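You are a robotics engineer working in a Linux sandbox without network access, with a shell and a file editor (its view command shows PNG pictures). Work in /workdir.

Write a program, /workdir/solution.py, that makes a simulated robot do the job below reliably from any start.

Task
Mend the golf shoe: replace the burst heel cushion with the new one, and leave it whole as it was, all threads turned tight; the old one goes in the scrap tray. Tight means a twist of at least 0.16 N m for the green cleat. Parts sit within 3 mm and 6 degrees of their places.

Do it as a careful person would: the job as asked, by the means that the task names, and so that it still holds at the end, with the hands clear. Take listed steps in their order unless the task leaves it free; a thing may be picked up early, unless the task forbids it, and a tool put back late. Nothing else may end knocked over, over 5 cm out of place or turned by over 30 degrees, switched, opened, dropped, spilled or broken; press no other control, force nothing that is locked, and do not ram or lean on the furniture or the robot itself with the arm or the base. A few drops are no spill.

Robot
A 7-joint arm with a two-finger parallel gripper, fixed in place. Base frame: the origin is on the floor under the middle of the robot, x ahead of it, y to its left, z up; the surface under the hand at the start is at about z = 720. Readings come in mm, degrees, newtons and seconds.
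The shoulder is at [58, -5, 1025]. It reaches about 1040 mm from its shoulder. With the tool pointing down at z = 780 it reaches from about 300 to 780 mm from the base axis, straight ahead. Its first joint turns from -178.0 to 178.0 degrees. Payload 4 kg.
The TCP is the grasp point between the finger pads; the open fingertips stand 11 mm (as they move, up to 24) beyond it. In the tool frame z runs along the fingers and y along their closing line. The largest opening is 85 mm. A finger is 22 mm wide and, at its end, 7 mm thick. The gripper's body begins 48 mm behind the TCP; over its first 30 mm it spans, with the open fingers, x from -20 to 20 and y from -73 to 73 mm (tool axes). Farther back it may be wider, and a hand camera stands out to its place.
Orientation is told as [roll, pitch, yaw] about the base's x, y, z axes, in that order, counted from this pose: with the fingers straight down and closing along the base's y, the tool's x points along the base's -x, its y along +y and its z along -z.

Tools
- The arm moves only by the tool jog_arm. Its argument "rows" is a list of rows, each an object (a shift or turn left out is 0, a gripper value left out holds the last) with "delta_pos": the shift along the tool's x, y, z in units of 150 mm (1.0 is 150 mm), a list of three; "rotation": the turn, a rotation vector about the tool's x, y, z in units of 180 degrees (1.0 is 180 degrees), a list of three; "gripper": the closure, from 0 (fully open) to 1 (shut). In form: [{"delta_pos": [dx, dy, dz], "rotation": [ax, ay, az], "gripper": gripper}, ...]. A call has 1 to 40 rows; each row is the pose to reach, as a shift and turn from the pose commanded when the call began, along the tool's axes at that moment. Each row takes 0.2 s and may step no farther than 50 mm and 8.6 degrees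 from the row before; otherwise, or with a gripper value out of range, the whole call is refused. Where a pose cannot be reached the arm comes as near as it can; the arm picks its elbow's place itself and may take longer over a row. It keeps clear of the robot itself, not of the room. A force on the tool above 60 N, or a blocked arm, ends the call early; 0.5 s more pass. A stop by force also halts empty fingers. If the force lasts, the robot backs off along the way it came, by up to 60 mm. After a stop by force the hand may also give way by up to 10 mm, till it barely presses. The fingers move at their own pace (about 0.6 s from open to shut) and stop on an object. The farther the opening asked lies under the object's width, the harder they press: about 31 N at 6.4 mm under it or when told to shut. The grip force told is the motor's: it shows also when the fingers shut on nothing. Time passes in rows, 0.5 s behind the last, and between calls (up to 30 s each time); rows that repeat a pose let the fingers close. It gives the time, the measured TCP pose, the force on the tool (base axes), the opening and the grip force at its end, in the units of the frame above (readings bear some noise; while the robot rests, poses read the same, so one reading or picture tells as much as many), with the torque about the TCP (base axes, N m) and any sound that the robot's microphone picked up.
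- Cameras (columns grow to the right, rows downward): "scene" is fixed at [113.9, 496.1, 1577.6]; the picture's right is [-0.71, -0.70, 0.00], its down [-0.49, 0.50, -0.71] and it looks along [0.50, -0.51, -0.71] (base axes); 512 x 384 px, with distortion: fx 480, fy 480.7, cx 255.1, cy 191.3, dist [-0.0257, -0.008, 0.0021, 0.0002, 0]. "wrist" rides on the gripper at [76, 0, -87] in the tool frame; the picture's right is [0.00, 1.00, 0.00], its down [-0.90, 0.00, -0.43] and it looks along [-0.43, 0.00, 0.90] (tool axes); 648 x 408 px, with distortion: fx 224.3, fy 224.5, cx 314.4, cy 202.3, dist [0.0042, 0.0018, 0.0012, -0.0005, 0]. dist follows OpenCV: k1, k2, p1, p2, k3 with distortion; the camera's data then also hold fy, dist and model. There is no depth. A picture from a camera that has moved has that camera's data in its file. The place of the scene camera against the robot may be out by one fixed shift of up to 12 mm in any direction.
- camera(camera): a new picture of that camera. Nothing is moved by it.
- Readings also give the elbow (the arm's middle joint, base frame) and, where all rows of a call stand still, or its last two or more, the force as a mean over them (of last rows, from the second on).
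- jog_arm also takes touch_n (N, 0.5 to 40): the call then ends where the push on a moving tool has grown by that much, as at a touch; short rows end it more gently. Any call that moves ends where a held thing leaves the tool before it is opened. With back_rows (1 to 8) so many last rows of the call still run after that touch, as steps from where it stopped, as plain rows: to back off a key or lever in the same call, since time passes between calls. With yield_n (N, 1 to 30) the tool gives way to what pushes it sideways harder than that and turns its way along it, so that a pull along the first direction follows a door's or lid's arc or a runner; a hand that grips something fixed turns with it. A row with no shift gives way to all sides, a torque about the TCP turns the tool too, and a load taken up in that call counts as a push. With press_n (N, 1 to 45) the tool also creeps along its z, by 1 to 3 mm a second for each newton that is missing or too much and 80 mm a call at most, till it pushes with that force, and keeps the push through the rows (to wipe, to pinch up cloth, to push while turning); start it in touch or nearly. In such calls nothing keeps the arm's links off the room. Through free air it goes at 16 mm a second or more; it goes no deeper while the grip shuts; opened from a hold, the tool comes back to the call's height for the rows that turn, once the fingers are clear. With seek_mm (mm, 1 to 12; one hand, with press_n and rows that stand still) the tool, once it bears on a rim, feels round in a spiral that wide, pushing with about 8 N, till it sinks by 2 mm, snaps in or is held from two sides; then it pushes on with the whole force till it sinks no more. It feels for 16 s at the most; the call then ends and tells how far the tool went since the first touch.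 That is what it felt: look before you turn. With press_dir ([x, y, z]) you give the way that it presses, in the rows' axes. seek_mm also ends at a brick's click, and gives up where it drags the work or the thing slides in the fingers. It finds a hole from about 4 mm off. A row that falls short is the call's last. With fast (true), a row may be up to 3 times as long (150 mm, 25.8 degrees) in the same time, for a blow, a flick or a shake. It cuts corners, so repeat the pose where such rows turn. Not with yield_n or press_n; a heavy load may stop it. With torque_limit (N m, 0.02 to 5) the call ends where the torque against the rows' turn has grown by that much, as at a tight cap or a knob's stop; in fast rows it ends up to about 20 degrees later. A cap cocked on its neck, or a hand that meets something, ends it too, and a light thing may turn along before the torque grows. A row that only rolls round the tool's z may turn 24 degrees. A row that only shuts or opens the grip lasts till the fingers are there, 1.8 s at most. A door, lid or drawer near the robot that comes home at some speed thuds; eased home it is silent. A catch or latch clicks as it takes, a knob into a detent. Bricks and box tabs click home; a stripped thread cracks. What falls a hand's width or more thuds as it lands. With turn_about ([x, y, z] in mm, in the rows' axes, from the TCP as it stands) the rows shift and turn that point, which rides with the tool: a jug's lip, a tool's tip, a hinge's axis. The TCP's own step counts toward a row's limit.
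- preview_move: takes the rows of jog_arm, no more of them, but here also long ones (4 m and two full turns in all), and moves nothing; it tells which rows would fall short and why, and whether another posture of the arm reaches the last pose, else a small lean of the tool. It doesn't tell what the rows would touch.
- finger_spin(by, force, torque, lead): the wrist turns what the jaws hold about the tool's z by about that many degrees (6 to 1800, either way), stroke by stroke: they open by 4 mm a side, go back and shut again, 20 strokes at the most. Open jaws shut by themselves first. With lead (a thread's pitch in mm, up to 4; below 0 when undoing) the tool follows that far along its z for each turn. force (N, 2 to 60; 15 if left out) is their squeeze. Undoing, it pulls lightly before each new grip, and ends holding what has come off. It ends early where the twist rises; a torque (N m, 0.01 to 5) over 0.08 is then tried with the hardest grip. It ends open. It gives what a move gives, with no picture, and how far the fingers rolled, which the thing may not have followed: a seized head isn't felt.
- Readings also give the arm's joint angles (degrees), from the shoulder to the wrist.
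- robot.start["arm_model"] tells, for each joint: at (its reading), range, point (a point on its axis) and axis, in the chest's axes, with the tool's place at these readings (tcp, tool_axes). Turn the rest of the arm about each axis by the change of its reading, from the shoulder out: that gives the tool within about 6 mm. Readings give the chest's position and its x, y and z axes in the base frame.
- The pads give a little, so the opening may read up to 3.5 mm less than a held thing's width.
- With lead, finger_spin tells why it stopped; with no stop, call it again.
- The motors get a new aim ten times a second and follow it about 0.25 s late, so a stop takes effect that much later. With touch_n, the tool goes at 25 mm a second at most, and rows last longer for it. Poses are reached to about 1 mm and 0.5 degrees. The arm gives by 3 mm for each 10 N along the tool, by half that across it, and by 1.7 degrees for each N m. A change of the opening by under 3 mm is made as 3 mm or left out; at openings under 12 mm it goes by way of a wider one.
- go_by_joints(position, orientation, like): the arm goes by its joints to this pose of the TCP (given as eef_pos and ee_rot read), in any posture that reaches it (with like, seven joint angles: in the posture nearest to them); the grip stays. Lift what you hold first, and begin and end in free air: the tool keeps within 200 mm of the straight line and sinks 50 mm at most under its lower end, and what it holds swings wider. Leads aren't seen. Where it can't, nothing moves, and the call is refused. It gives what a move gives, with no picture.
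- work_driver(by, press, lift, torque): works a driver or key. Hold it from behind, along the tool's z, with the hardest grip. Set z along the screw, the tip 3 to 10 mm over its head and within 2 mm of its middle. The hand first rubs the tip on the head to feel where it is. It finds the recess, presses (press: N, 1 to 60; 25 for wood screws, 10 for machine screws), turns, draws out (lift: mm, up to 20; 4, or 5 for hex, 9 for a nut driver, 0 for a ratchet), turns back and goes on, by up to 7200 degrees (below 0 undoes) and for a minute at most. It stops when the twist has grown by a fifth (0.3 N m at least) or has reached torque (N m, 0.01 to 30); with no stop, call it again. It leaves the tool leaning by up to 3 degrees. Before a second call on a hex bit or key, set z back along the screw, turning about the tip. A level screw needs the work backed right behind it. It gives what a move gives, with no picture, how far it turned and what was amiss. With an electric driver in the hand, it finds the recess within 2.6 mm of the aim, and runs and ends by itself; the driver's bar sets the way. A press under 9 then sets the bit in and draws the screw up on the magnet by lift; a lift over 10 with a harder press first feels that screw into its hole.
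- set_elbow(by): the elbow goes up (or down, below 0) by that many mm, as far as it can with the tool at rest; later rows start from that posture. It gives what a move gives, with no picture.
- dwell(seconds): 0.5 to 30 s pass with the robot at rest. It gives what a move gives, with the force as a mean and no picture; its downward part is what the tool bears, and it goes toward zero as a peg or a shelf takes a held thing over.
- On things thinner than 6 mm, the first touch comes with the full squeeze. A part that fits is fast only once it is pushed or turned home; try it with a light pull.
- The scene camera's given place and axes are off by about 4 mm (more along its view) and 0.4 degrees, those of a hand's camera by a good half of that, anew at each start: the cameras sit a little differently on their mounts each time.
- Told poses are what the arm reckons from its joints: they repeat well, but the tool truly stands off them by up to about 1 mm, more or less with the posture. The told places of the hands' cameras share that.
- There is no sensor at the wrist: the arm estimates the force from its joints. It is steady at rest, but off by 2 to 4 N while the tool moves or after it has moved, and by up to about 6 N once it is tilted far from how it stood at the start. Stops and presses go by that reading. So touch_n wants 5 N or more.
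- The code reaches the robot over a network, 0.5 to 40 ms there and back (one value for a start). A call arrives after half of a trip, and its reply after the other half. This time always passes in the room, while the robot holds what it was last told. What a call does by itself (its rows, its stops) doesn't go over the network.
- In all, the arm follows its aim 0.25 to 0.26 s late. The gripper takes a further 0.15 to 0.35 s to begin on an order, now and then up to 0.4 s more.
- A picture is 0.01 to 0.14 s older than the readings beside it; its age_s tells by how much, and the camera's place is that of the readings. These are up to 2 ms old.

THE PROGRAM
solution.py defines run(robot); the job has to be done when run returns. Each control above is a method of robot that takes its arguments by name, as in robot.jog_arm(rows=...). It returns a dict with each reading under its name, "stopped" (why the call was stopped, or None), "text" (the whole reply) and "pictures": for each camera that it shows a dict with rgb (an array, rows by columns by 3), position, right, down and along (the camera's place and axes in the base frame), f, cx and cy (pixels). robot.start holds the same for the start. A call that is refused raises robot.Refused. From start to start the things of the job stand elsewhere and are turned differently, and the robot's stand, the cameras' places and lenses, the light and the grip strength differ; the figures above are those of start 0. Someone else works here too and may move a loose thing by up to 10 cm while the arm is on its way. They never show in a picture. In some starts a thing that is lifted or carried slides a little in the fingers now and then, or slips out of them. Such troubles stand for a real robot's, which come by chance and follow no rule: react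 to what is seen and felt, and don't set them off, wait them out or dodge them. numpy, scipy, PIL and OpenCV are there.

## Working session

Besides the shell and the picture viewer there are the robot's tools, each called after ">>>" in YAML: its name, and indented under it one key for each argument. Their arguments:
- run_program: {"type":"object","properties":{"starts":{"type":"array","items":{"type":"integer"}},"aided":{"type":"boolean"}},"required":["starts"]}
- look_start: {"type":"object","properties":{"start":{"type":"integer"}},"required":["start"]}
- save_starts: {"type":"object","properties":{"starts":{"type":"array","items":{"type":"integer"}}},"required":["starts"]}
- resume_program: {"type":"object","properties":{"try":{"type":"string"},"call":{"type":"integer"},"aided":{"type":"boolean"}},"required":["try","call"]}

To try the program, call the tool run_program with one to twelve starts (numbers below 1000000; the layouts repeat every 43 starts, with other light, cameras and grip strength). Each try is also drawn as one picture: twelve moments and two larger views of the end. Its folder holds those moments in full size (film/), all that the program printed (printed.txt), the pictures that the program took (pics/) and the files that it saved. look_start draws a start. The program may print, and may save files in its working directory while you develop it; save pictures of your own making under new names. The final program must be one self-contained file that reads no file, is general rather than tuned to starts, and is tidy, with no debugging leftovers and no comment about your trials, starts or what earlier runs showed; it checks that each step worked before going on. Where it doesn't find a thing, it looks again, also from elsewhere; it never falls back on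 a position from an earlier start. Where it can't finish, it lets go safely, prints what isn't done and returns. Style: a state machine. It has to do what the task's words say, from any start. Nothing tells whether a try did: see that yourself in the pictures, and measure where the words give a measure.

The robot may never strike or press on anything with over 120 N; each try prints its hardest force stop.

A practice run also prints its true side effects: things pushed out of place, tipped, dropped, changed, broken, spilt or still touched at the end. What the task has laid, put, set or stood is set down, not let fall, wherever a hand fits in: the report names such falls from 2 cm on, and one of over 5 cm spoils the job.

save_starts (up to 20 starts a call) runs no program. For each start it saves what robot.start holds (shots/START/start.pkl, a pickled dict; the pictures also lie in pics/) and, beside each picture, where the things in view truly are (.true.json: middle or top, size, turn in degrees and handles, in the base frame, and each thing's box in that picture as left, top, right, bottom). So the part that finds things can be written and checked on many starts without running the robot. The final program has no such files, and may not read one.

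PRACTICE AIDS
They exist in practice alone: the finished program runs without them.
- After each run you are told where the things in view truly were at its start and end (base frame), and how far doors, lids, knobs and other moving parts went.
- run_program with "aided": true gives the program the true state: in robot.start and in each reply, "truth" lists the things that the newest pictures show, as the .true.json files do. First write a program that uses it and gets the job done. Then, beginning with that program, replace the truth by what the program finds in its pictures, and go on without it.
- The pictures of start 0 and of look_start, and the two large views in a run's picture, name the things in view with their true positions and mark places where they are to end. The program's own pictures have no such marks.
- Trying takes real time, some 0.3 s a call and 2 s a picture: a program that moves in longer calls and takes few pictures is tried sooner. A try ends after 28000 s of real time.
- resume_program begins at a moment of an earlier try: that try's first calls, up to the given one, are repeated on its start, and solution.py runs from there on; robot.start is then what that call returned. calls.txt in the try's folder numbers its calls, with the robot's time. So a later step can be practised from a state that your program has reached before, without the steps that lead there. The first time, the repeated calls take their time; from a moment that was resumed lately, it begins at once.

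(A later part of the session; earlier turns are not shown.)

```bash
cd /workdir && cat src/c_shapes.py src/d_arm.py
```

```text
# ---------------------------------------------------------------- the shoe and its parts

GREEN, BLUE, RED, BROWN = (0, 1, -0.8), (-1, 0, 1), (1, -1, 0), (0.8, 0, -1)
LIGHT, DARK = (0.33, 0.33, 0.33), (-0.33, -0.33, -0.33)

STUDS = [(-31.0, 0.0), (31.0, 0.0)]
STUD_TIP = 33.5
CLEAT_SEATS = np.array([(-31, 0, 25), (31, 0, 25), (115.05, -20.9, 14.4), (115.05, 17.1, 14.4), (157.1, -1.8, 14.4)])
POCKET_FLOOR = -5.0
BOARD_LEVEL = -131.0

HEEL_EDGE = curve([(44, 29.6), (30, 29.1), (15, 28.6), (0, 28.1), (-12, 27.2), (-21.9, 25.4), (-30.9, 21.8),
                   (-38.9, 15.9), (-44.1, 9), (-46.4, 0), (-44.1, -9), (-38.9, -15.9), (-30.9, -21.8),
                   (-21.9, -25.5), (-12, -27.2), (0, -27.6), (15, -27.2), (30, -26.7), (44, -26.3)])
SEAT_EDGE = curve([(76, 39.1), (60, 37.2), (45, 36.1), (30, 35.3), (15, 34.8), (0, 34.3), (-12, 33.5), (-22.2, 31.7),
                   (-32.3, 27.6), (-41.4, 20.3), (-47.3, 11.1), (-49.6, 0), (-47.3, -11.1), (-41.4, -20.3),
                   (-32.3, -27.6), (-22.2, -31.7), (-12, -33.3), (0, -33.5), (15, -32.9), (30, -32.2), (45, -32.2),
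                   (60.3, -33.6), (76.5, -37.3)])
TOOTH = [(8.6, -2.9, 0), (12.2, -1.5, 0), (12.2, 1.5, 0), (8.6, 2.9, 0)]
GEAR = np.vstack([apply(pose(yaw=45 * i), TOOTH)[:, :2] for i in range(8)])


def heel_rim(z, tone, drop=0.0):
    return Outline.of(HEEL_EDGE, z, tone, drop, closed=False)


def breast(z, tone, drop=0.0):
    """The front edge of a heel layer, on either side of the plate's tongue."""
    return (Outline.of([(45.6, -25), (45.6, -14)], z, tone, drop, step=1, closed=False)
            + Outline.of([(45.6, 14), (45.6, 27)], z, tone, drop, step=1, closed=False))


def stud_holes(z, tone):
    return Outline.of(hole(STUDS[0], 3.5), z, tone) + Outline.of(hole(STUDS[1], 3.5), z, tone)


def is_green(r, g, b):
    return (g > 1.4 * b) & (g > r)


def is_blue(r, g, b):
    return (b > 1.4 * r) & (b > 1.1 * g)


def is_brown(r, g, b):
    return (r > 1.45 * b) & (g > 1.2 * b) & (r > g)


def is_red(r, g, b):
    return r > 1.4 * g


def is_dark(r, g, b):
    return (r + g + b < 480) & (b < 1.5 * r) & (r < 1.25 * b)


@dataclass
class Kind:
    """What a sort of thing looks like and how it is gripped."""
    outline: Outline
    colour: Callable            # the test that its top passes
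    period: float               # it looks the same after this turn
    height: float
    span: tuple                 # it fills a capsule: (from x, to x, radius)
    width: float = 0.0          # the opening read while it is held
    opening: float = 0.0        # the opening to approach it with
    grip_x: float = 0.0
    tips: float = 0.0           # the fingertips' height over its underside
    turns: tuple = ()           # the hand's yaws against it that can hold it
    held: Outline = None        # its outline in the hand, where that differs


def cushion_kind(tone, colour):
    return Kind(Outline.of(rounded_box(36, 34, 7.5), 14, tone, drop=11, step=1.5), colour, 180, 16, (0, 0, 22),
                width=32.4, opening=46, tips=7, turns=(0, 90, 180, 270))


CLEAT = Kind(Outline.of(GEAR, 12, GREEN, step=1.5) + Outline.of(hole((0, 0), 3), 12, GREEN), is_green, 45, 12,
             (0, 0, 13), width=22.8, opening=36, tips=2.5, turns=tuple(range(0, 360, 45)))
HEEL = Kind(heel_rim(25, DARK, 10) + breast(25, DARK, 10), is_dark, 360, 26, (-18, 65, 30),
            width=57.2, opening=70, grip_x=10, tips=3, turns=(180, 0),
            held=heel_rim(25, DARK) + stud_holes(25, LIGHT) + breast(0, BROWN) + breast(14, BLUE))
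NEW_CUSHION = cushion_kind(BLUE, is_blue)
OLD_CUSHION = cushion_kind(BROWN, is_brown)
TRAY = Kind(Outline.of(rounded_box(112, 92, 9), 24, RED, drop=22, step=3), is_red, 180, 24, (-14, 14, 52))
TRAY_FLOOR = 4.0

WAIST = (Outline.of(SEAT_EDGE, 0, LIGHT, closed=False)
         + Outline.of([(80.4, 33), (80.4, 14)], 14.4, DARK, 14.4, closed=False)
         + Outline.of([(80.4, -14), (80.4, -33)], 14.4, DARK, 14.4, closed=False))


def spot(kind, view, around, radius, loose=False):
    """The best match for a thing near the pose `around` and on its level, or None.

    With `loose` the thing may also lie higher, lower or aslant.
    """
    pixel = np.linalg.norm(around[:3, 3] - view.camera[:3, 3]) / view.lens[0, 0]
    size = np.linalg.norm(kind.outline.points[:, :2], axis=1).max()
    cell = max(size / 16, 0.6 * pixel)
    yaws = np.arange(0, kind.period, math.degrees(1.3 * cell / size))
    starts = search(kind.outline, view, around, radius, yaws, cell)
    if kind.period == 180:
        starts += [start @ pose(yaw=90) for start in starts]
    spread = [4, 4, 8, 8, 8, 6] if loose else [4, 4, 0, 0, 0, 6]
    fits = [refine(kind.outline, [view], start, spread) for start in starts]
    fits = [fit for fit in fits if fit.support > 0.55 and fit.seen > 0.5 and has_colour(kind, view, fit.pose)]
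    return max(fits, key=lambda fit: fit.support * fit.seen ** 0.5, default=None)


def has_colour(kind, view, frame):
    inside = apply(frame, kind.outline.points * [0.8, 0.8, 1])
    inside = inside[view.sees(inside)]
    return len(inside) > 0 and kind.colour(*(view.sample(view.pixels(inside)[None])[0] + 8).T).mean() > 0.4


def find_cleat_pattern(view, seat_level):
    """The shoe's pose from the pattern of its five cleats, or None."""
    pixels, areas = view.blobs(is_green)
    pixels = pixels[np.argsort(-areas)[:20]]
    if len(pixels) < 4:
        return None
    level = seat_level + 28
    spots = view.on_level(pixels, level) @ [1, 1j, 0]
    model = CLEAT_SEATS @ [1, 1j, 0]
    best, least = None, 6.0
    for (i, j), (first, second) in itertools.product([(0, 4), (1, 4), (0, 2)], itertools.permutations(spots, 2)):
        turn = (second - first) / (model[j] - model[i])
        if not 0.8 < abs(turn) < 1.25:
            continue
        origin = first - turn * model[i]
        miss = np.minimum(np.abs((origin + turn * model)[:, None] - spots).min(axis=1), 15).mean()
        if miss < least:
            best, least = (origin, turn), miss
    if best is None:
        return None
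    origin, turn = best
    eye = view.camera[:3, 3]
    place = eye + (np.array([origin.real, origin.imag, level]) - eye) / abs(turn)
    return pose(place - [0, 0, 28], np.angle(turn, deg=True))


def sight_cleats(view, shoe, seats, radius):
    """The pose of each cleat that is seen near its seat, by the seat's number."""
    found = {}
    for number in seats:
        seat = shoe @ pose(CLEAT_SEATS[number])
        if view.sees(apply(seat, CLEAT.outline.points)).mean() > 0.9:
            fit = spot(CLEAT, view, seat, radius)
            if fit and fit.support > 0.65:
                found[number] = fit.pose
    return found


def bundle(views, sightings, shoe, spread):
    """The camera's offset on its mount and the shoe's pose that explain all sightings.

    `spread` holds the offset's likely size.  Also gives the typical miss in pixels.
    """
    tops = CLEAT_SEATS + [0, 0, CLEAT.height]
    seen = [(view, tops[number], view.pixels(apply(frame, [0, 0, CLEAT.height])))
            for view, found in zip(views, sightings) for number, frame in found.items()]

    def misses(values):
        placed = shoe @ pose(values[6:9], values[9])
        return np.concatenate([view.project(apply(inverse(view.camera @ twist(values[:6])) @ placed, top)) - pixel
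                               for view, top, pixel in seen] + [0.3 * values / spread])

    values = least_squares(misses, np.zeros(10), loss="soft_l1", f_scale=0.3).x
    return twist(values[:6]), shoe @ pose(values[6:9], values[9]), float(np.median(np.abs(misses(values)[:-10])))


# ---------------------------------------------------------------- the arm

def camera_pose(picture):
    frame = pose(picture["position"])
    frame[:3, :3] = Rotation.from_matrix(np.c_[picture["right"], picture["down"], picture["along"]]).as_matrix()
    return frame


def hand_spheres(width):
    """Spheres (x, y, z, radius) in the tool's frame that hold the hand, its cameras and the wrist."""
    half, tip = width / 2, fingertip(width)
    sided = [(6, half + 3.5, tip - 6, 6), (-6, half + 3.5, tip - 6, 6), (0, half + 8, tip - 26, 12),
             (0, half + 14, tip - 48, 17), (0, 38 + 0.3 * half, -60, 22), (55, 25, -165, 30)]
    middle = [(0, 0, -95, 42), (76, 0, -98, 28), (-52, 0, -95, 32)] + [(0, 0, z, 46) for z in range(-135, -320, -40)]
    return np.array(sided + [(x, -y, z, r) for x, y, z, r in sided] + middle)


class Arm:
    """Moves the robot in base coordinates and keeps its latest readings."""

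    def __init__(self, robot):
        self.robot = robot
        self.read(robot.start)
        self.aim = self.tool
        self.mount = inverse(self.tool) @ camera_pose(robot.start["pictures"]["wrist"])
        model = robot.start["arm_model"]
        points = np.array(model["point"])
        self.shoulder = np.array(robot.start["chest position"]) + [*points[0, :2], points[1, 2]]
        self.stretch = np.linalg.norm(points[3] - points[1]) + np.linalg.norm(points[5] - points[3])
        self.hand_length = np.linalg.norm(model["tcp"] - points[5])

    def read(self, reply):
        self.tool = pose(reply["eef_pos"])
        self.tool[:3, :3] = Rotation.from_euler("xyz", reply["ee_rot"], degrees=True).as_matrix() @ DOWN[:3, :3]
        self.width, self.squeeze = reply["width"], reply["gripper_force"]
        self.force = np.array(reply["wrist_force"], float)
        self.joints = reply["joint angles"]
        return reply

    def look(self):
        picture = self.robot.camera(camera="wrist")["pictures"]["wrist"]
        return View(picture, self.tool @ self.mount, self.tool, self.width)

    def middle_yaw(self, position):
        """The hand's yaw at which the last joint stands in the middle of its range."""
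        x, y = position[:2] - self.shoulder[:2]
        return math.degrees(math.atan2(y, x)) + 180

    def roll(self, tool):
        """About where the last joint stands at this pose."""
        return wrap(hand_yaw(tool) - self.middle_yaw(tool[:3, 3]))

    def slack(self, tool):
        """How much farther the arm could stretch at this pose."""
        return self.stretch - np.linalg.norm(apply(tool, [0, 0, -self.hand_length]) - self.shoulder)

    def turn_to(self, goal):
        """The change of yaw that leads to this pose within the last joint's range."""
        turn = wrap(hand_yaw(goal) - hand_yaw(self.aim))
        swing = self.middle_yaw(goal[:3, 3]) - self.middle_yaw(self.aim[:3, 3])
        return min((turn, turn - 360, turn + 360),
                   key=lambda option: abs(self.joints[6] + option - swing) - 10 * (option == turn))

    def path(self, goal, pace):
        turn = self.turn_to(goal)
        shift = goal[:3, 3] - self.aim[:3, 3]
        tilt = untwist(inverse(pose(yaw=turn) @ self.aim) @ goal)[3:]
        count = max(1, math.ceil(np.linalg.norm(shift) / pace), math.ceil((abs(turn) + np.linalg.norm(tilt)) / 8.3))
        poses = []
        for share in np.arange(1, count + 1) / count:
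            frame = pose(yaw=turn * share) @ self.aim @ twist([0, 0, 0, *(tilt * share)])
            frame[:3, 3] = self.aim[:3, 3] + shift * share
            poses.append(frame)
        return poses

    def follow(self, poses, opening=None, **options):
        """Go through these poses.  Gives why the arm stopped short, or None."""
        for first in range(0, len(poses), 20):
            part = poses[first:first + 20]
            steps = [untwist(inverse(self.aim) @ frame) for frame in part]
            rows = [{"delta_pos": (step[:3] / 150).tolist(), "rotation": (step[3:] / 180).tolist()} for step in steps]
            if opening is not None:
                rows[0]["gripper"] = 1 - opening / 85
            stopped = self.read(self.robot.jog_arm(rows=rows, **options))["stopped"]
            if stopped or "press_n" in options:
                self.aim = self.tool
                return stopped
            self.aim = part[-1]
        self.aim = self.aim @ twist(untwist(inverse(self.aim) @ self.tool) / 2)
        return None

    def move(self, goal, pace=45.0, opening=None, **options):
        """Go straight to a pose, by `pace` mm a row.  Gives why the arm stopped short, or None."""
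        return self.follow(self.path(goal, pace), opening, **options)

    def settle(self, goal, within=0.3):
        """Work off what the arm misses of a pose that it has nearly reached."""
        for _ in range(4):
            miss = untwist(inverse(self.tool) @ goal)
            if np.linalg.norm(miss[:2]) < within and abs(miss[2]) < 2 * within:
                break
            self.move(goal)

    def grip(self, opening):
        self.read(self.robot.jog_arm(rows=[{"gripper": 1 - opening / 85}]))

    def swing(self, goal):
        """Go to a pose in free air by the joints, with the elbow up."""
        like = [self.middle_yaw(goal[:3, 3]) - 180, 30, 0, 70, 0, 80, self.roll(goal)]
        angles = Rotation.from_matrix(goal[:3, :3] @ DOWN[:3, :3]).as_euler("xyz", degrees=True)
        reply = self.read(self.robot.go_by_joints(position=goal[:3, 3].tolist(), orientation=angles.tolist(),
                                                  like=[float(angle) for angle in like]))
        self.aim = self.tool
        return reply["stopped"]

    def spin(self, **options):
        reply = self.read(self.robot.finger_spin(**options))
        self.aim = self.tool
        return reply
```

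```bash
cd /workdir && cat src/e_job.py
```

```text
# ---------------------------------------------------------------- the job

WORKTOP = 720.0             # about where the table is; the true heights are measured
TRAVEL = 105.0              # the TCP's height over the heel seat on its way about
THREAD_PITCH = 1.25
TIGHT = 0.22                # N m, safely over the 0.16 that is asked
TRIES = 8                   # passes through any one state for one task


class Lost(Exception):
    """The thing that was held has left the fingers."""


@dataclass
class Thing:
    name: str
    kind: Kind
    home: np.ndarray = None     # its place in the shoe's frame
    pose: np.ndarray = None     # where it was last seen or set down
    parking: float = 0.0        # where along the shoe it is best set aside


Task = namedtuple("Task", "action thing")


class Job:
    """Each state is a method that does one step, checks it and names the next state."""

    def __init__(self, robot):
        self.robot, self.arm = robot, Arm(robot)
        pocket = pose((0, 0, POCKET_FLOOR))
        self.cleats = [Thing("the rear heel cleat", CLEAT, pose(CLEAT_SEATS[0]), parking=-130),
                       Thing("the front heel cleat", CLEAT, pose(CLEAT_SEATS[1]), parking=-80)]
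        self.heel = Thing("the heel's three layers", HEEL, pose(), parking=20)
        self.old = Thing("the burst cushion", OLD_CUSHION, pocket, parking=160)
        self.new = Thing("the new cushion", NEW_CUSHION, pocket, parking=160)
        self.tray = Thing("the scrap tray", TRAY)
        self.tasks = ([Task("unscrew", cleat) for cleat in self.cleats]
                      + [Task("lift off", self.heel), Task("scrap", self.old), Task("fit", self.new), Task("fit", self.heel)]
                      + [Task("fit", cleat) for cleat in reversed(self.cleats)])
        self.shoe = None            # the shoe's pose
        self.landmarks = None       # the edges of the shoe that stay in sight all along
        self.board_view = None      # the latest picture of the board beside the shoe
        self.in_hand = None         # the held thing's pose in the tool's frame
        self.passes = Counter()

    @property
    def thing(self):
        return self.tasks[0].thing

    def run(self):
        state = self.find_shoe
        try:
            while state:
                self.passes[state.__name__] += 1
                if self.passes[state.__name__] > TRIES:
                    raise Trouble(f"no headway at '{state.__name__}'")
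                try:
                    state = state()
                except Lost:
                    state = self.recover
        except (Trouble, self.robot.Refused) as trouble:
            self.give_up(trouble)

    # ------------------------------------------------------------ getting about

    def over(self, position, turn=0.0):
        """The upright hand at a place in the shoe's frame, with the camera on the toe's side."""
        return hand_pose(apply(self.shoe, position), heading(self.shoe) + 180 + turn)

    def go(self, goal, pace=45.0, opening=None):
        """Move through free air."""
        stopped = self.arm.move(goal, pace, opening)
        self.check_hold()
        if stopped:
            raise Trouble(f"the arm was stopped: {stopped}")

    def check_hold(self):
        if self.in_hand is not None and not self.holds(self.thing.kind):
            raise Lost

    def holds(self, kind):
        return self.arm.squeeze > 10 and abs(self.arm.width - kind.width) < 5

    def rise(self):
        gap = self.shoe[2, 3] + TRAVEL - self.arm.aim[2, 3]
        if gap > 12:
            self.go(raised(self.arm.aim, gap), 35)

    def travel(self, goal, opening=None):
        """Go up, across and down to a pose."""
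        self.rise()
        gap = max(self.shoe[2, 3] + TRAVEL - goal[2, 3], 0)
        self.go(raised(goal, gap), opening=opening)
        if gap:
            self.go(goal, 30)

    def feel_down(self, goal, pace=3.0, force=6.0):
        """Sink toward a pose until something is touched.  Gives how far short that was."""
        self.arm.move(goal, pace, touch_n=force)
        self.check_hold()
        return self.arm.tool[2, 3] - goal[2, 3]

    def vantage(self, point, height, yaw):
        """The hand's pose from which the camera has a good view of a point."""
        back = 76 - (height + 87) * 0.25
        tool = hand_pose(np.asarray(point) + [0, 0, height], yaw) @ pose((-back, 0, 0))
        outward = pose(yaw=self.arm.middle_yaw(tool[:3, 3]))[:3, 0]
        return pose(outward * max(25 - self.arm.slack(tool), 0) * 1.2) @ tool

    def on_shoe(self, frame):
        return frame[2, 3] > self.shoe[2, 3] - 40

    def board(self, x, y, yaw=0.0):
        return self.shoe @ pose((x, y, BOARD_LEVEL), yaw)

    def obstacles(self, ignore):
        """What stands on the board, as upright capsules: (frame, from x, to x, radius, height)."""
        capsules = [(self.board(0, 0), -8, 142, 46, 37 - BOARD_LEVEL)]
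        capsules += [(self.board(0, y), -5, 135, 36, 14) for y in (-30, 30)]
        for thing in [*self.cleats, self.heel, self.old, self.new, self.tray]:
            if thing.pose is not None and not self.on_shoe(thing.pose) and all(thing is not other for other in ignore):
                capsules.append((thing.pose, *thing.kind.span, thing.kind.height))
        return capsules

    def clearance(self, spheres, ignore):
        """The least distance of these spheres (base frame) from the things around."""
        least = math.inf
        for frame, start, end, radius, height in self.obstacles(ignore):
            x, y, z = apply(inverse(frame), spheres[:, :3]).T
            side = np.hypot(x - np.clip(x, start, end), y) - radius
            gaps = np.where(z > height, np.hypot(np.maximum(side, 0), z - height), side)
            least = min(least, (gaps - spheres[:, 3]).min())
        return least

    def awkwardness(self, tool, opening, ignore):
        """How much a pose near the board suffers from tight room or the arm's limits."""
        spheres = hand_spheres(opening)
        spheres[:, :3] = apply(tool, spheres[:, :3])
        beyond_board = (apply(inverse(self.shoe), spheres[:, :3])[:, 1] + spheres[:, 3]).max() - 150
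        return (12 * max(12 - self.clearance(spheres, ignore), 0) + 2 * max(beyond_board, 0)
                + 10 * max(18 - self.arm.slack(tool), 0) + 3 * max(abs(self.arm.roll(tool)) - 135, 0))

    # ------------------------------------------------------------ looking

    def watch_shoe(self, view):
        """Bring the shoe's pose up to date from a picture taken above it."""
        fit = refine(self.landmarks, [view], self.shoe, [1, 1, 0, 0, 0, 0.03], reaches=(3, 2, 1.5, 1.5))
        if fit.support < 0.6:
            starts = search(self.landmarks, view, self.shoe, 130, np.arange(-40, 41, 1.5), 1.5)
            fits = [refine(self.landmarks, [view], start, [4, 4, 0, 0, 0, 3]) for start in starts]
            fit = max(fits, key=lambda fit: fit.support * fit.seen, default=fit)
        if fit.support < 0.6 or fit.seen < 0.3:
            return False
        for thing in [*self.cleats, self.heel, self.old, self.new]:
            if thing.pose is not None and self.on_shoe(thing.pose):
                thing.pose = fit.pose @ inverse(self.shoe) @ thing.pose
        self.shoe = fit.pose
        return True

    def visit_shoe(self, opening=None):
        """Go above the shoe and see how it stands."""
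        for position in ((50, 0, TRAVEL), (50, 0, TRAVEL), (90, 0, TRAVEL + 70), (50, 0, TRAVEL)):
            goal = self.over(position)
            self.travel(goal, opening)
            view = self.arm.look()
            if self.watch_shoe(view) and position[2] == TRAVEL and apart(goal, self.over(position)) < 10:
                return view
        raise Trouble("the shoe is not to be seen where it stood")

    def survey(self, thing):
        """Look for a thing where it last was, then all over the shoe and the board."""
        places = [(260, -20), (60, -90), (-200, -30), (60, 0), (400, -40), (60, -230), (60, 110)]
        points = [self.board(x, y)[:3, 3] for x, y in places]
        if thing.pose is not None:
            points.insert(0, np.r_[thing.pose[:2, 3], points[0][2]])
        for point, turn in itertools.chain(zip(points, itertools.repeat(0)), zip(points, itertools.repeat(90))):
            self.travel(self.vantage(point, TRAVEL - BOARD_LEVEL + 10, heading(self.shoe) + 180 + turn))
            view = self.arm.look()
            fit = spot(thing.kind, view, pose(point), 260)
            if fit is None and thing is not self.tray:
                fit = self.spot_on_shoe(thing, view)
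            if fit and apply(inverse(self.shoe), fit.pose[:3, 3])[1] < 170:
                thing.pose = fit.pose
                return
        raise Trouble(f"{thing.name} is not to be found")

    def spot_on_shoe(self, thing, view):
        home = self.shoe @ thing.home
        fits = [spot(thing.kind, view, raised(home, height), 30, loose=True) for height in (0, 12, 24)]
        return max(filter(None, fits), key=lambda fit: fit.support, default=None)

    def feel_hold(self):
        """Measure how the held thing lies between the fingers."""
        kind, view = self.thing.kind, self.arm.look()
        outline, known = kind.held or kind.outline, self.arm.tool @ self.in_hand
        spread = [3, 1, 2, 0.7, 4, 3] if kind is HEEL else [3, 0.1, 0.7, 0.1, 1, 10 if kind is CLEAT else 0.1]
        starts = [self.arm.tool @ pose((shift, 0, 0)) @ self.in_hand for shift in (0, -4, 4)]
        if kind is CLEAT:
            starts = search(outline, view, known, 6, np.arange(0, 45, 4), 0.6, 1)
        fits = [refine(outline, [view], start, spread, reaches=(6, 4, 3, 2, 2, 1.5)) for start in starts]
        fit = max(fits, key=lambda fit: fit.support, default=None)
        if fit is None or fit.support < 0.45:
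            return False
        self.in_hand = self.squared(inverse(self.arm.tool) @ fit.pose)
        return True

    def squared(self, in_hand):
        """Of the poses in the hand that look alike, the one whose front faces the camera."""
        if self.thing.kind is CLEAT:
            return in_hand @ pose(yaw=-heading(DOWN @ in_hand @ pose(yaw=180)))
        return in_hand if in_hand[0, 0] > -0.5 or self.thing.kind.period > 180 else in_hand @ pose(yaw=180)

    # ------------------------------------------------------------ states: the shoe

    def find_shoe(self):
        level = WORKTOP + 10 - BOARD_LEVEL
        start = self.robot.start["pictures"]
        hints = [find_cleat_pattern(View(start[name], camera_pose(start[name])), level) for name in start]
        points = [hint[:3, 3] for hint in hints if hint is not None and self.passes["find_shoe"] == 1]
        points += [apply(pose(yaw=yaw), [600, 0, level]) for yaw in (0, -35, 35, -70, 70)]
        for point in points:
            self.arm.swing(self.vantage([*point[:2], level], 220, self.arm.middle_yaw(point) + 60))
            self.shoe = find_cleat_pattern(self.arm.look(), level)
            if self.shoe is not None:
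                return self.measure_shoe
        raise Trouble("the shoe is not to be found")

    def measure_shoe(self):
        """Calibrate the camera on the cleats from several sides, and feel the shoe's height."""
        arm, views, sightings = self.arm, [], []
        for x, y, height, turn in ((60, 0, 125, 180), (20, 0, 150, 100), (120, -40, 115, 70), (75, 0, 115, 0)):
            self.go(self.vantage(apply(self.shoe, [x, y, 0]), height, heading(self.shoe) + 180 + turn))
            views.append(arm.look())
            sightings.append(sight_cleats(views[-1], self.shoe, range(5), 14))
            if sum(map(len, sightings)) < 3 * len(views):
                return self.find_shoe
            _, self.shoe, _ = bundle(views, sightings, self.shoe, np.array([0.01] * 6 + [50] * 4))
        spread = np.array([3, 3, 3, 0.2, 0.2, 0.2, 50, 50, 50, 50])
        _, self.shoe, miss = bundle(views, sightings, self.shoe, spread)
        if miss > 0.5:
            return self.find_shoe

        tread = HEEL.outline.points[0, 2] + fingertip(0)
        self.go(self.over((0, 0, tread + 10)), opening=0)
        if self.feel_down(self.over((0, 0, tread - 10)), pace=2) < 1:
            return self.find_shoe
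        self.shoe[2, 3] = arm.tool[2, 3] - tread
        self.go(raised(arm.aim, 30))
        spread[8] = 0.01
        offset, self.shoe, _ = bundle(views, sightings, self.shoe, spread)
        arm.mount = arm.mount @ offset

        self.landmarks = WAIST.where(WAIST.points[:, 0] > 52)
        for number in (2, 3, 4):
            phase = next(heading(found[number]) for found in sightings[::-1] if number in found) - heading(self.shoe)
            self.landmarks += CLEAT.outline.moved(pose(CLEAT_SEATS[number], phase))
        for thing in [*self.cleats, self.heel, self.old]:
            thing.pose = self.shoe @ thing.home
        return self.begin_task

    # ------------------------------------------------------------ states: tasks

    def begin_task(self):
        action = self.tasks[0].action
        if action == "fit":
            return self.locate if self.thing.pose is None else self.grasp
        self.board_view = self.visit_shoe(85)
        return self.unscrew if action == "unscrew" else self.grasp

    def end_task(self):
        self.tasks.pop(0)
        self.passes.clear()
        return self.begin_task if self.tasks else self.finish

    def cleat_grip(self, underside):
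        """The hand's pose round a heel cleat whose underside is at this height."""
        x, y, _ = self.thing.home[:3, 3]
        return self.over((x, y, underside + CLEAT.tips + fingertip(CLEAT.width)))

    def unscrew(self):
        arm, grip = self.arm, self.cleat_grip(self.thing.home[2, 3])
        self.go(raised(grip, 22), opening=CLEAT.opening)
        if self.feel_down(grip, pace=5) > 2:
            self.rise()
            return self.begin_task
        arm.settle(grip)
        for _ in range(4):
            if "come off" in str(arm.spin(by=-1800, lead=-THREAD_PITCH, torque=0.5)["stopped"]):
                break
        else:
            raise Trouble(f"{self.thing.name} does not come off")
        self.in_hand = DOWN @ pose((0, 0, -CLEAT.tips - fingertip(CLEAT.width)), 180)
        self.go(raised(arm.aim, 25), 6)
        return self.park

    def locate(self):
        self.survey(self.thing)
        return self.grasp

    def recover(self):
        """Find again what has slipped from the fingers."""
        self.thing.pose, self.in_hand = self.arm.tool @ self.in_hand, None
        self.arm.grip(self.thing.kind.opening)
        self.rise()
        if apart(self.thing.pose, self.shoe) < 80:
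            fit = self.spot_on_shoe(self.thing, self.visit_shoe(85))
            if fit:
                self.thing.pose = fit.pose
                return self.grasp
        return self.locate

    def plan_grip(self):
        """The hand's pose that takes the thing where it lies."""
        thing, kind = self.thing, self.thing.kind
        base = pose(apply(thing.pose, [kind.grip_x, 0, 0]), heading(thing.pose))
        floor = base[2, 3] + 1.5
        options = []
        for turn, lean in itertools.product(kind.turns, (0,) if self.on_shoe(base) else range(-40, 41, 10)):
            pivot = max(base[2, 3] + kind.tips + 6,
                        floor + 6 * math.cos(math.radians(lean)) + 11 * math.sin(math.radians(abs(lean))))
            tool = hand_pose([*base[:2, 3], pivot], heading(base) + turn, lean) @ pose((0, 0, 6 - fingertip(kind.width)))
            cost = abs(lean) + 0.05 * abs(wrap(hand_yaw(tool) - heading(self.shoe) - 180))
            cost += 40 * (not self.is_square(self.squared(inverse(tool) @ thing.pose)))
            if not self.on_shoe(base):
                cost += self.awkwardness(tool, kind.opening, [thing])
            options.append((cost, tool))
        cost, tool = min(options, key=lambda option: option[0])
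        if cost > 260:
            raise Trouble(f"there is no room to grip {thing.name}")
        return tool

    @staticmethod
    def is_square(in_hand):
        """Whether a thing is held upright, with its front toward the camera."""
        return in_hand[0, 0] > 0.9 and slant(in_hand) < 7

    def grasp(self):
        arm, thing, kind = self.arm, self.thing, self.thing.kind
        loose = self.on_shoe(thing.pose)
        grip = self.plan_grip()
        (self.go if loose and apart(arm.aim, grip) < 90 else self.travel)(raised(grip, 45), opening=kind.opening)
        for _ in range(3):
            fit = spot(kind, arm.look(), pose(thing.pose[:3, 3]), 25, loose and slant(thing.pose) > 1)
            if fit is None:
                return self.locate
            thing.pose, last = fit.pose, grip
            grip = self.plan_grip()
            step = untwist(inverse(last) @ grip)
            if np.linalg.norm(step[3:]) < 8 and np.linalg.norm(step[:3]) < 6:
                break
            self.travel(raised(grip, 45))
        self.go(raised(grip, kind.height + 4), 20)
        if self.feel_down(grip, pace=5) > 2.5:
            self.go(raised(arm.aim, 30))
            return self.locate
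        arm.settle(grip, 0.5)
        arm.grip(0)
        if not self.holds(kind):
            arm.grip(kind.opening)
            return self.locate
        self.in_hand = self.squared(inverse(arm.tool) @ thing.pose)
        if kind is not HEEL:
            self.in_hand[1, 3] = 0
        self.go(raised(arm.aim, 42), 6 if loose else 15)
        action = self.tasks[0].action
        if action == "scrap":
            return self.scrap
        crosswise = kind.period == 180 and arm.width > kind.width + 1.1
        if crosswise and self.in_hand[0, 0] > 0.5:
            self.in_hand = self.squared(self.in_hand @ pose(yaw=90))
        return self.insert if action == "fit" and self.is_square(self.in_hand) else self.park

    def is_bare(self, frames, kind):
        """For each pose: is the board free round a thing that would lie there?"""
        start, end, radius = kind.span
        x, y = np.meshgrid(np.arange(start - radius - 12, end + radius + 13, 4), np.arange(-radius - 12, radius + 13, 4))
        patch = np.c_[x.ravel(), y.ravel(), np.zeros(x.size)]
        points = np.array([apply(frame, patch) for frame in frames])
        seen = self.board_view.sees(points)
        colours = np.log(self.board_view.sample(self.board_view.pixels(points)).clip(0) + 10)
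        colours -= np.median(colours[seen], axis=0)
        shade = colours.mean(axis=-1)
        plain = (np.abs(colours - shade[..., None]).max(axis=-1) < 0.09) & (np.abs(shade) < 0.55)
        return (plain | ~seen).mean(axis=1) - 0.2 * (~seen).mean(axis=1)

    def plan_parking(self):
        """Where the held thing is best set down, and the hand's pose for it."""
        thing, kind = self.thing, self.thing.kind
        places = [(x, y) for y in (-130, -145) for x in range(-200, 261, 10)]
        bare = self.is_bare([self.board(x, y) for x, y in places], kind)
        start, end, radius = kind.span
        body = np.array([(x, 0, 0) for x in np.linspace(start, end, 5)])
        options = []
        for ((x, y), free), yaw in itertools.product(zip(places, bare), range(0, 360, int(max(kind.period, 180)))):
            place = self.board(x, y, yaw)
            tool = place @ inverse(self.in_hand)
            room = self.clearance(np.c_[apply(place, body), np.full(5, radius)], [thing])
            cost = 0.1 * abs(x - thing.parking) + 0.3 * abs(y + 130) + 600 * (1 - free) + 10 * max(22 - room, 0)
            options.append((cost + 0.01 * yaw + self.awkwardness(tool, kind.opening, [thing]), place, tool))
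        return min(options, key=lambda option: option[0])[1:]

    def release(self):
        """Let the held thing go and draw the hand clear of it."""
        self.thing.pose, self.in_hand = self.arm.tool @ self.in_hand, None
        self.arm.grip(self.thing.kind.opening)
        self.go(raised(self.arm.aim, 45), 20)

    def park(self):
        self.rise()
        self.feel_hold()
        place, tool = self.plan_parking()
        self.travel(raised(tool, 30))
        self.go(raised(tool, 10), 20)
        if self.feel_down(raised(tool, -10)) > 16:
            self.board_view = self.visit_shoe()
            return self.park
        self.release()
        self.thing.pose = place
        return self.grasp if self.tasks[0].action == "fit" else self.end_task

    def scrap(self):
        arm = self.arm
        self.tray.pose = self.board(-230, 20) if self.tray.pose is None else self.tray.pose
        self.survey(self.tray)
        options = []
        for turn, lean in itertools.product(range(0, 360, 15), range(0, 46, 5)):
            middle = apply(self.tray.pose, [0, 0, TRAY_FLOOR + 8 + 18 * math.sin(math.radians(lean))])
            tool = hand_pose(middle, heading(self.tray.pose) + turn, -lean) @ pose(-apply(self.in_hand, [0, 0, 8]))
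            cost = lean + 0.03 * abs(wrap(hand_yaw(tool) - hand_yaw(arm.aim)))
            options.append((cost + self.awkwardness(tool, self.old.kind.opening, [self.old, self.tray]), tool))
        tool = min(options, key=lambda option: option[0])[1]
        self.travel(raised(tool, 40))
        self.feel_down(raised(tool, 6), pace=5)
        fit = refine(TRAY.outline, [arm.look()], self.tray.pose, [3, 3, 0, 0, 0, 3], reaches=(10, 6, 4, 3, 2))
        if fit.support < 0.4 or apart(fit.pose, self.tray.pose) > 10 or self.feel_down(raised(tool, -8)) > 14:
            return self.scrap
        self.release()
        return self.check_scrap

    def check_scrap(self):
        self.survey(self.tray)
        view = self.arm.look()
        pixels, _ = view.blobs(is_brown, least=40)
        if len(pixels):
            spots = apply(inverse(self.tray.pose), view.on_level(pixels, self.tray.pose[2, 3] + 18))
            if np.all(np.abs(spots[:, :2]) < [42, 32], axis=1).any():
                self.old.pose = None
                return self.end_task
        return self.locate

    def insert(self):
        """Put the held thing in its place on the shoe."""
        arm, thing, kind = self.arm, self.thing, self.thing.kind
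        self.visit_shoe()
        if not self.feel_hold() or not self.is_square(self.in_hand):
            return self.park
        entry = (STUD_TIP if kind is not NEW_CUSHION else 0) - thing.home[2, 3]
        depth = {id(CLEAT): 2.5, id(HEEL): entry - 1.5, id(NEW_CUSHION): entry - 1.5}[id(kind)]
        self.go(raised(self.shoe @ thing.home @ inverse(self.in_hand), entry + (38 if kind is NEW_CUSHION else 14)))
        if not self.feel_hold() or not self.is_square(self.in_hand):
            return self.park
        seated = self.shoe @ thing.home @ inverse(self.in_hand)
        self.go(raised(seated, entry + 6), 10)
        self.go(raised(seated, entry + 2), 10)
        arm.settle(raised(seated, entry + 2))
        short = self.feel_down(raised(seated, -2), pace=2.5, force=8) - 2
        if entry - short < depth:
            arm.follow([arm.aim] * 2, press_n=10, seek_mm=3)
            self.check_hold()
            short = self.feel_down(raised(seated, -2), pace=2.5, force=8) - 2
        if entry - short < depth:
            self.go(raised(arm.aim, entry - short + 10), 5)
            return self.insert
        self.release()
        return self.screw_on if kind is CLEAT else self.check_seat

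    def check_seat(self):
        thing = self.thing
        home = self.shoe @ thing.home
        fit = refine(thing.kind.outline, [self.arm.look()], home, [3, 3, 3, 3, 3, 3], reaches=(6, 4, 3, 2, 1.5))
        miss = untwist(inverse(home) @ fit.pose)
        if fit.support > 0.55 and np.linalg.norm(miss[:3]) < 2.5 and np.linalg.norm(miss[3:]) < 4:
            thing.pose = home
            return self.end_task
        return self.locate

    def screw_on(self):
        arm, grip = self.arm, self.cleat_grip(STUD_TIP - 4.4)
        self.go(raised(grip, 20))
        self.feel_down(grip, pace=5)
        arm.settle(grip)
        for _ in range(4):
            if arm.spin(by=1800, lead=THREAD_PITCH, torque=TIGHT)["stopped"]:
                break
        self.thing.pose = self.shoe @ self.thing.home
        self.rise()
        return self.end_task

    def finish(self):
        self.visit_shoe(85)
        print("The shoe is mended.")

    def give_up(self, trouble):
        print(f"Stopped: {trouble}.")
        for action, thing in self.tasks:
            print(f"Not done: {action} {thing.name}.")


def run(robot):
    Job(robot).run()
```

```bash
cd /workdir && cat dev/hooks.py dev/build.py dev/V.py; ls runs
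```

```text
# ======== development hooks ========
import pickle as _pk, base64 as _b64, time as _tm, zlib as _zl
np.set_printoptions(precision=2,suppress=True,linewidth=220)
_T0=_tm.time()
class _Spy:
    def __init__(s,r): s.r=r; s.start=r.start; s.Refused=r.Refused; s.n=_CALL; s.truth=r.start.get('truth'); s.log=open('log.txt','w'); s.clock=0
    def say(s,*a):
        print(*a,file=s.log); s.log.flush()
    def __getattr__(s,name):
        def call(**kw):
            s.n+=1
            try: rep=getattr(s.r,name)(**kw)
            except s.r.Refused as e:
                s.say(s.n,name,'REFUSED',e,str(kw)[:300]); raise
            if rep.get('truth'): s.truth=rep['truth']
            if 'eef_pos' in rep:
                s.clock=rep['clock']
                o={k:v for k,v in kw.items() if k not in('rows','like','position','orientation')}
                extra=[l for l in rep['text'].split('\n') if not l.startswith(('clock','eef_pos','ee_rot','wrist_force','ft_torque','width','gripper_force','joint','elbow','chest','mean force','stopped')) and l.strip()]
                st=str(rep['stopped'] or '').replace('the force on the tool changed by as much as was asked; the commanded pose now lies on the row\'s line, as far along as the tool got','TOUCH')
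                s.say(s.n,f"{rep['clock']:.0f}s",name[:3],len(kw.get('rows',[])),o or '',np.array(rep['eef_pos']),np.array(rep['ee_rot']),'F',np.array(rep['wrist_force']),'w',rep['width'],rep['gripper_force'],'q37',round(rep['joint angles'][2]),round(rep['joint angles'][6]),st,*extra)
            return rep
        return call
_META={}
def _look(self,_f=Arm.look):
    v=_f(self); _META[self.robot.n]=dict(tool=v.tool,camera=v.camera,width=v.width,truth=self.robot.truth,shoe=getattr(_JOB,'shoe',None),in_hand=_JOB.in_hand); _pk.dump(_META,open('meta.pkl','wb')); self.robot.say(self.robot.n,'picture'); return v
Arm.look=_look
def _rel(job,fr): return untwist(inverse(job.shoe)@fr)
def _wrapfn(name,fmt):
    f=globals()[name]
    def g(*a,**k):
        r=f(*a,**k); t=fmt(r,*a,**k)
        if t: _JOB.robot.say('     ',name,t)
        return r
    globals()[name]=g
_wrapfn('spot',lambda r,kind,view,around,radius,loose=False: None if radius==14 else f"r{radius} "+('None' if r is None else f"{_rel(_JOB,r.pose)} sup {r.support:.2f} seen {r.seen:.2f}"))
_wrapfn('bundle',lambda r,v,s,*a: f"{[len(x) for x in s]} {untwist(r[0])} shoe {r[1][:3,3]} {heading(r[1]):.2f} miss {r[2]:.2f}")
def _wrapm(name,fmt):
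    f=getattr(Job,name)
    def g(self,*a,**k):
        r=f(self,*a,**k); self.robot.say('     ',name,fmt(self,r)); return r
    setattr(Job,name,g)
_wrapm('watch_shoe',lambda j,r:f"{r} {j.shoe[:3,3]} {heading(j.shoe):.2f}")
_wrapm('feel_hold',lambda j,r:f"{r} {untwist(DOWN@j.in_hand@pose(yaw=180))}")
_STATES=[n for n in 'find_shoe measure_shoe begin_task end_task unscrew locate recover grasp park scrap check_scrap insert check_seat screw_on tighten finish inspect split nudge'.split() if hasattr(Job,n)]
_SEQ=[]
def _dump(job,name):
    things={k:(v.pose if isinstance(v,Thing) else None) for k,v in vars(job).items() if isinstance(v,Thing)}
    return dict(state=name,call=job.robot.n,mount=job.arm.mount,aim=job.arm.aim,shoe=job.shoe,landmarks=job.landmarks and job.landmarks.fields(),in_hand=job.in_hand,ntasks=len(job.tasks),things=things,cleats=[c.pose for c in job.cleats])
_CK={}
def _state(name):
    f=getattr(Job,name)
    def g(self):
        what=self.thing.name if self.tasks else ''
        self.robot.say(f"== {name} {what} (call {self.robot.n}, real {_tm.time()-_T0:.0f})")
        if name not in('end_task','begin_task'): _SEQ.append(name[:3] if name in('grasp','park','insert','unscrew') else name)
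        if name=='end_task': _SEQ.append('|')
        _CK[self.robot.n,name]=_dump(self,name); _pk.dump(_CK,open('ck.pkl','wb'))
        if name in('check_seat','finish','recover','check_scrap','locate') and self.robot.truth:
            for t in self.robot.truth:
                if 'centre' in t and self.shoe is not None and t['name'] not in('leaflet','golf shoe board'): self.robot.say('        T',t['name'],apply(inverse(self.shoe),t['centre']).round(1),t['yaw'],t['tilt'])
        if _STOP and eval(_STOP,dict(name=name,n=len(self.tasks))): return None
        return f(self)
    g.__name__=name; setattr(Job,name,g)
for _n in _STATES: _state(_n)
def run(robot):
    global _JOB
    spy=_Spy(robot)
    if _RESUME:
        d=_pk.loads(_zl.decompress(_b64.b64decode(_RESUME))); st=dict(robot.dwell(seconds=0.5)); spy.n+=1
        st['pictures']=robot.camera(camera='wrist')['pictures']; spy.n+=1; st['arm_model']=d['arm_model']; spy.start=st
        _JOB=job=Job(spy); job.arm.mount=d['mount']; job.arm.aim=d['aim']; job.shoe=d['shoe']; job.landmarks=Outline(*d['landmarks']); job.in_hand=d['in_hand']
        job.tasks=job.tasks[len(job.tasks)-d['ntasks']:]
        for k,v in d['things'].items(): getattr(job,k).pose=v
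        for c,p in zip(job.cleats,d['cleats']): c.pose=p
        job.board_view=job.arm.look(); job.find_shoe=getattr(job,d['state'])
    else: _JOB=job=Job(spy)
    if _EXTRA: exec(_EXTRA,globals())
    try: job.run()
    except Exception:
        import traceback; spy.say(traceback.format_exc()); print(traceback.format_exc()[-600:])
    print(' '.join(_SEQ),f'real {_tm.time()-_T0:.0f}')
"""build.py [final] | [stop=EXPR] [resume=RUN:CALL[:STATE]] [extra=FILE]"""
import sys,glob,pickle,base64,zlib
src=''.join(open(f).read() for f in sorted(glob.glob('/workdir/src/[a-z]_*.py')))
a=dict(x.split('=',1) if '=' in x else (x,'') for x in sys.argv[1:])
if 'final' not in a:
    res=''; call=0
    if 'resume' in a:
        run,call,*st=a['resume'].split(':'); call=int(call); ck=pickle.load(open(f'/workdir/runs/{run}/ck.pkl','rb'))
        d=[v for k,v in ck.items() if k[0]==call][-1] if not st or (call,st[0]) not in ck else ck[call,st[0]]
        if st: d['state']=st[0]
        d['arm_model']=pickle.load(open('/workdir/shots/0/start.pkl','rb'))['arm_model']; res=base64.b64encode(zlib.compress(pickle.dumps(d))).decode(); print('resume at',d['state'],d['ntasks'])
    src+=f"\n_CALL={call}\n_RESUME={res!r}\n_STOP={a.get('stop','')!r}\n_EXTRA={(open(a['extra']).read() if 'extra' in a else '')!r}\n"+open('/workdir/dev/hooks.py').read()
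open('/workdir/solution.py','w').write(src); compile(src,'s','exec'); print(len(src.split('\n')),'lines')
import pickle,sys,glob
for _f in sorted(glob.glob('/workdir/src/[a-z]_*.py')):
    exec(compile(open(_f).read(),_f,'exec'))
np.set_printoptions(precision=2,suppress=True,linewidth=200)
NOM=np.eye(4); NOM[:3,:3]=Rotation.from_matrix([[0,-.9025,-.4307],[1,0,0],[0,-.4307,.9025]]).as_matrix(); NOM[:3,3]=[75.8,0,-87.5]
def lv(f,mount=NOM,width=None):
    p=pickle.load(open(f,'rb')); T=np.eye(4); T[:3,:3]=p['R']; T[:3,3]=p['p']
    v=View(p,T@mount,T,width if width is not None else p.get('width') or 85); v.raw=p['rgb']; v.truth=p.get('truth'); v.name=f
    return v
def draw(v,items,sc=3,crop=None,mask=False):
    im=cv2.resize(v.raw,None,fx=sc,fy=sc,interpolation=cv2.INTER_CUBIC)
    if mask:
        u,w=np.meshgrid(np.arange(0,648,3),np.arange(0,408,3)); px=np.c_[u.ravel(),w.ravel()]
        s=v.sees(v.on_level(px,v.tool[2,3]-100))
        for q in px[~s]: cv2.circle(im,(int((q[0]+.5)*sc),int((q[1]+.5)*sc)),1,(255,0,255),-1)
    for o,fr in items:
        pts,ac,px,c=find_edges(v,o,fr,1.5)
        for q,e,k in zip(v.pixels(apply(fr,pts)),px,c):
            cv2.circle(im,tuple(int(t) for t in (q+.5)*sc),1,(255,0,0) if k<=5 or np.linalg.norm(q-e)>.8 else (0,255,255),-1)
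    if crop: im=im[int(crop[1]*sc):int(crop[3]*sc),int(crop[0]*sc):int(crop[2]*sc)]
    im=np.ascontiguousarray(im); cv2.putText(im,'/'.join(v.name.split('/')[-2:]),(4,14),0,.5,(255,0,0))
    return im
def sheet(ims,cols,out='/tmp/a.png'):
    h=max(i.shape[0] for i in ims); w=max(i.shape[1] for i in ims)
    ims=[cv2.copyMakeBorder(i,0,h-i.shape[0],0,w-i.shape[1],0) for i in ims]
    while len(ims)%cols: ims.append(np.zeros_like(ims[0]))
    cv2.imwrite(out,np.vstack([np.hstack(ims[i:i+cols]) for i in range(0,len(ims),cols)])[:,:,::-1])
002_start1
004_start0
005_start0
006_start0
007_start0
008_start0
009_start0
010_start0
010_start1
010_start13
010_start3
010_start5
010_start7
011_start0
```

```bash
cd /workdir && python3 dev/build.py
```

```text
1221 lines
```

>>> run_program:
  starts: [0,1,3,5]
  aided: true

```text
start 0: the program ran to its end; ended at 370 s after 138 calls; force stops 0; side effects: golf burst is still touched; picture: runs/012_start0/film.png
truly, at the start (base frame, mm): new cushion middle [642.0, -120.0, 738.0], turned -132.0 degrees; orange heel wedge middle [634.0, 116.0, 868.0], turned -90.0 degrees; grey shank plate middle [634.0, 94.0, 881.0], turned -90.0 degrees; black heel tread middle [634.0, 116.0, 882.0], turned -90.0 degrees; green cleat middle [612.0, 0.0, 882.0], turned -90.0 degrees; green cleat middle [650.0, 0.0, 882.0], turned -90.0 degrees; green cleat middle [631.0, -42.0, 882.0], turned -90.0 degrees; green cleat middle [633.0, 146.0, 892.0], turned -90.0 degrees; green cleat middle [633.0, 84.0, 892.0], turned -90.0 degrees; scrap tray top [658.0, 350.0, 734.0], turned -90.0 degrees
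truly, at the end (base frame, mm): orange heel wedge middle [505.0, 26.0, 737.0], turned -90.0 degrees; grey shank plate middle [505.0, 4.0, 750.0], turned -90.0 degrees; black heel tread middle [505.0, 26.0, 751.0], turned -90.0 degrees; green cleat middle [503.0, 165.0, 736.0], turned 90.0 degrees; green cleat middle [503.0, 114.0, 736.0], turned 90.0 degrees; burst heel cushion middle [658.0, 352.0, 747.0], turned -89.0 degrees; scrap tray top [658.0, 350.0, 734.0], turned -90.0 degrees; scrap tray middle [658.0, 350.0, 742.0], turned -90.0 degrees; golf shoe middle [633.0, 51.0, 813.0], turned -90.0 degrees; golf shoe board middle [598.0, 50.0, 725.0], turned -90.0 degrees
Stopped: no headway at 'scrap'.
Not done: scrap the burst cushion.
Not done: fit the new cushion.
Not done: fit the heel's three layers.
Not done: fit the front heel cleat.
Not done: fit the rear heel cleat.
find_shoe measure_shoe uns par | uns par | gra par | gra scrap scrap scrap scrap scrap scrap scrap scrap real 770

start 1: the program ran to its end; ended at 643 s after 247 calls; force stops 0; side effects: none; picture: runs/012_start1/film.png
truly, at the start (base frame, mm): new cushion middle [609.0, -248.0, 738.0], turned 176.0 degrees; orange heel wedge middle [634.0, 16.0, 868.0], turned -90.0 degrees; grey shank plate middle [634.0, -6.0, 881.0], turned -90.0 degrees; black heel tread middle [634.0, 16.0, 882.0], turned -90.0 degrees; green cleat middle [612.0, -100.0, 882.0], turned -90.0 degrees; green cleat middle [650.0, -100.0, 882.0], turned -90.0 degrees; green cleat middle [631.0, -142.0, 882.0], turned -90.0 degrees; green cleat middle [633.0, 46.0, 892.0], turned -90.0 degrees; green cleat middle [633.0, -16.0, 892.0], turned -90.0 degrees; scrap tray top [658.0,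 250.0, 734.0], turned -90.0 degrees
truly, at the end (base frame, mm): orange heel wedge middle [635.0, 15.0, 868.0], turned -90.0 degrees; grey shank plate middle [635.0, -6.0, 881.0], turned -90.0 degrees; black heel tread middle [635.0, 15.0, 882.0], turned -90.0 degrees; green cleat middle [612.0, -100.0, 882.0], turned -90.0 degrees; green cleat middle [650.0, -100.0, 882.0], turned -90.0 degrees; green cleat middle [631.0, -142.0, 882.0], turned -90.0 degrees; green cleat middle [633.0, 46.0, 892.0], turned 55.0 degrees; green cleat middle [633.0, -16.0, 892.0], turned 63.0 degrees; burst heel cushion middle [658.0, 252.0, 742.0], turned -90.0 degrees; scrap tray top [658.0, 250.0, 734.0], turned -90.0 degrees; golf shoe middle [633.0, -49.0, 813.0], turned -90.0 degrees; golf shoe board middle [598.0, -50.0, 725.0], turned -90.0 degrees; scrap tray middle [658.0, 250.0, 742.0], turned -90.0 degrees; leaflet middle [865.0, -339.0, 853.0], turned -91.0 degrees
The shoe is mended.
find_shoe measure_shoe uns par | uns par | gra par | gra scrap check_scrap | locate gra ins check_seat locate gra ins check_seat | gra locate gra ins check_seat | gra ins screw_on | gra ins screw_on | finish real 1443

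start 3: the program ran to its end; ended at 485 s after 259 calls; force stops 0; side effects: none; picture: runs/012_start3/film.png
truly, at the start (base frame, mm): new cushion middle [669.0, -320.0, 738.0], turned 36.0 degrees; orange heel wedge middle [634.0, -84.0, 868.0], turned -90.0 degrees; grey shank plate middle [634.0, -106.0, 881.0], turned -90.0 degrees; black heel tread middle [634.0, -84.0, 882.0], turned -90.0 degrees; green cleat middle [612.0, -200.0, 882.0], turned -90.0 degrees; green cleat middle [650.0, -200.0, 882.0], turned -90.0 degrees; green cleat middle [631.0, -242.0, 882.0], turned -90.0 degrees; green cleat middle [633.0, -54.0, 892.0], turned -90.0 degrees; green cleat middle [633.0, -116.0, 892.0], turned -90.0 degrees; scrap tray top [658.0, 150.0, 734.0], turned -90.0 degrees
truly, at the end (base frame, mm): new cushion middle [633.0, -86.0, 864.0], turned 89.0 degrees; orange heel wedge middle [504.0, -174.0, 737.0], turned -90.0 degrees; grey shank plate middle [504.0, -196.0, 750.0], turned -90.0 degrees; black heel tread middle [504.0, -174.0, 751.0], turned -90.0 degrees; green cleat middle [612.0, -200.0, 882.0], turned -90.0 degrees; green cleat middle [650.0, -200.0, 882.0], turned -90.0 degrees; green cleat middle [631.0, -242.0, 882.0], turned -90.0 degrees; green cleat middle [503.0, -34.0, 736.0], turned 90.0 degrees; green cleat middle [503.0, -84.0, 736.0], turned 90.0 degrees; burst heel cushion middle [658.0, 152.0, 742.0], turned -90.0 degrees; scrap tray top [658.0, 150.0, 734.0], turned -90.0 degrees; golf shoe middle [633.0, -150.0, 813.0], turned -90.0 degrees; golf shoe board middle [598.0, -150.0, 725.0], turned -90.0 degrees; scrap tray middle [658.0, 150.0, 742.0], turned -90.0 degrees
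Stopped: no headway at 'grasp'.
Not done: fit the new cushion.
Not done: fit the heel's three layers.
Not done: fit the front heel cleat.
Not done: fit the rear heel cleat.
find_shoe measure_shoe uns par | uns par | gra par | gra scrap check_scrap | locate gra par gra ins check_seat locate gra locate gra locate gra locate gra locate gra locate gra locate real 883

start 5: the program ran to its end; ended at 455 s after 250 calls; force stops 0; side effects: none; picture: runs/012_start5/film.png
truly, at the start (base frame, mm): new cushion middle [554.0, -215.0, 738.0], turned 7.0 degrees; orange heel wedge middle [634.0, 16.0, 868.0], turned -90.0 degrees; grey shank plate middle [634.0, -6.0, 881.0], turned -90.0 degrees; black heel tread middle [634.0, 16.0, 882.0], turned -90.0 degrees; green cleat middle [612.0, -100.0, 882.0], turned -90.0 degrees; green cleat middle [650.0, -100.0, 882.0], turned -90.0 degrees; green cleat middle [631.0, -142.0, 882.0], turned -90.0 degrees; green cleat middle [633.0, 46.0, 892.0], turned -90.0 degrees; green cleat middle [633.0, -16.0, 892.0], turned -90.0 degrees; scrap tray top [658.0, 250.0, 734.0], turned -90.0 degrees; golf shoe middle [633.0, -49.0, 813.0], turned -90.0 degrees
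truly, at the end (base frame, mm): new cushion middle [633.0, 16.0, 864.0], turned 90.0 degrees; orange heel wedge middle [505.0, -74.0, 737.0], turned -90.0 degrees; grey shank plate middle [504.0, -96.0, 750.0], turned -90.0 degrees; black heel tread middle [505.0, -74.0, 751.0], turned -90.0 degrees; green cleat middle [612.0, -100.0, 882.0], turned -90.0 degrees; green cleat middle [650.0, -100.0, 882.0], turned -90.0 degrees; green cleat middle [631.0, -142.0, 882.0], turned -90.0 degrees; green cleat middle [503.0, 65.0, 736.0], turned 89.0 degrees; green cleat middle [504.0, 15.0, 736.0], turned 90.0 degrees; burst heel cushion middle [658.0, 251.0, 742.0], turned -90.0 degrees; scrap tray top [658.0, 250.0, 734.0], turned -90.0 degrees; golf shoe middle [633.0, -49.0, 813.0], turned -90.0 degrees; golf shoe board middle [598.0, -50.0, 725.0], turned -90.0 degrees; scrap tray middle [658.0, 250.0, 742.0], turned -90.0 degrees
Stopped: no headway at 'grasp'.
Not done: fit the heel's three layers.
Not done: fit the front heel cleat.
Not done: fit the rear heel cleat.
find_shoe measure_shoe uns par | uns par | gra par | gra scrap scrap scrap scrap scrap scrap check_scrap | locate gra par gra ins check_seat locate gra ins check_seat | gra locate gra locate gra locate gra locate gra locate gra locate gra locate gra locate real 891
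```

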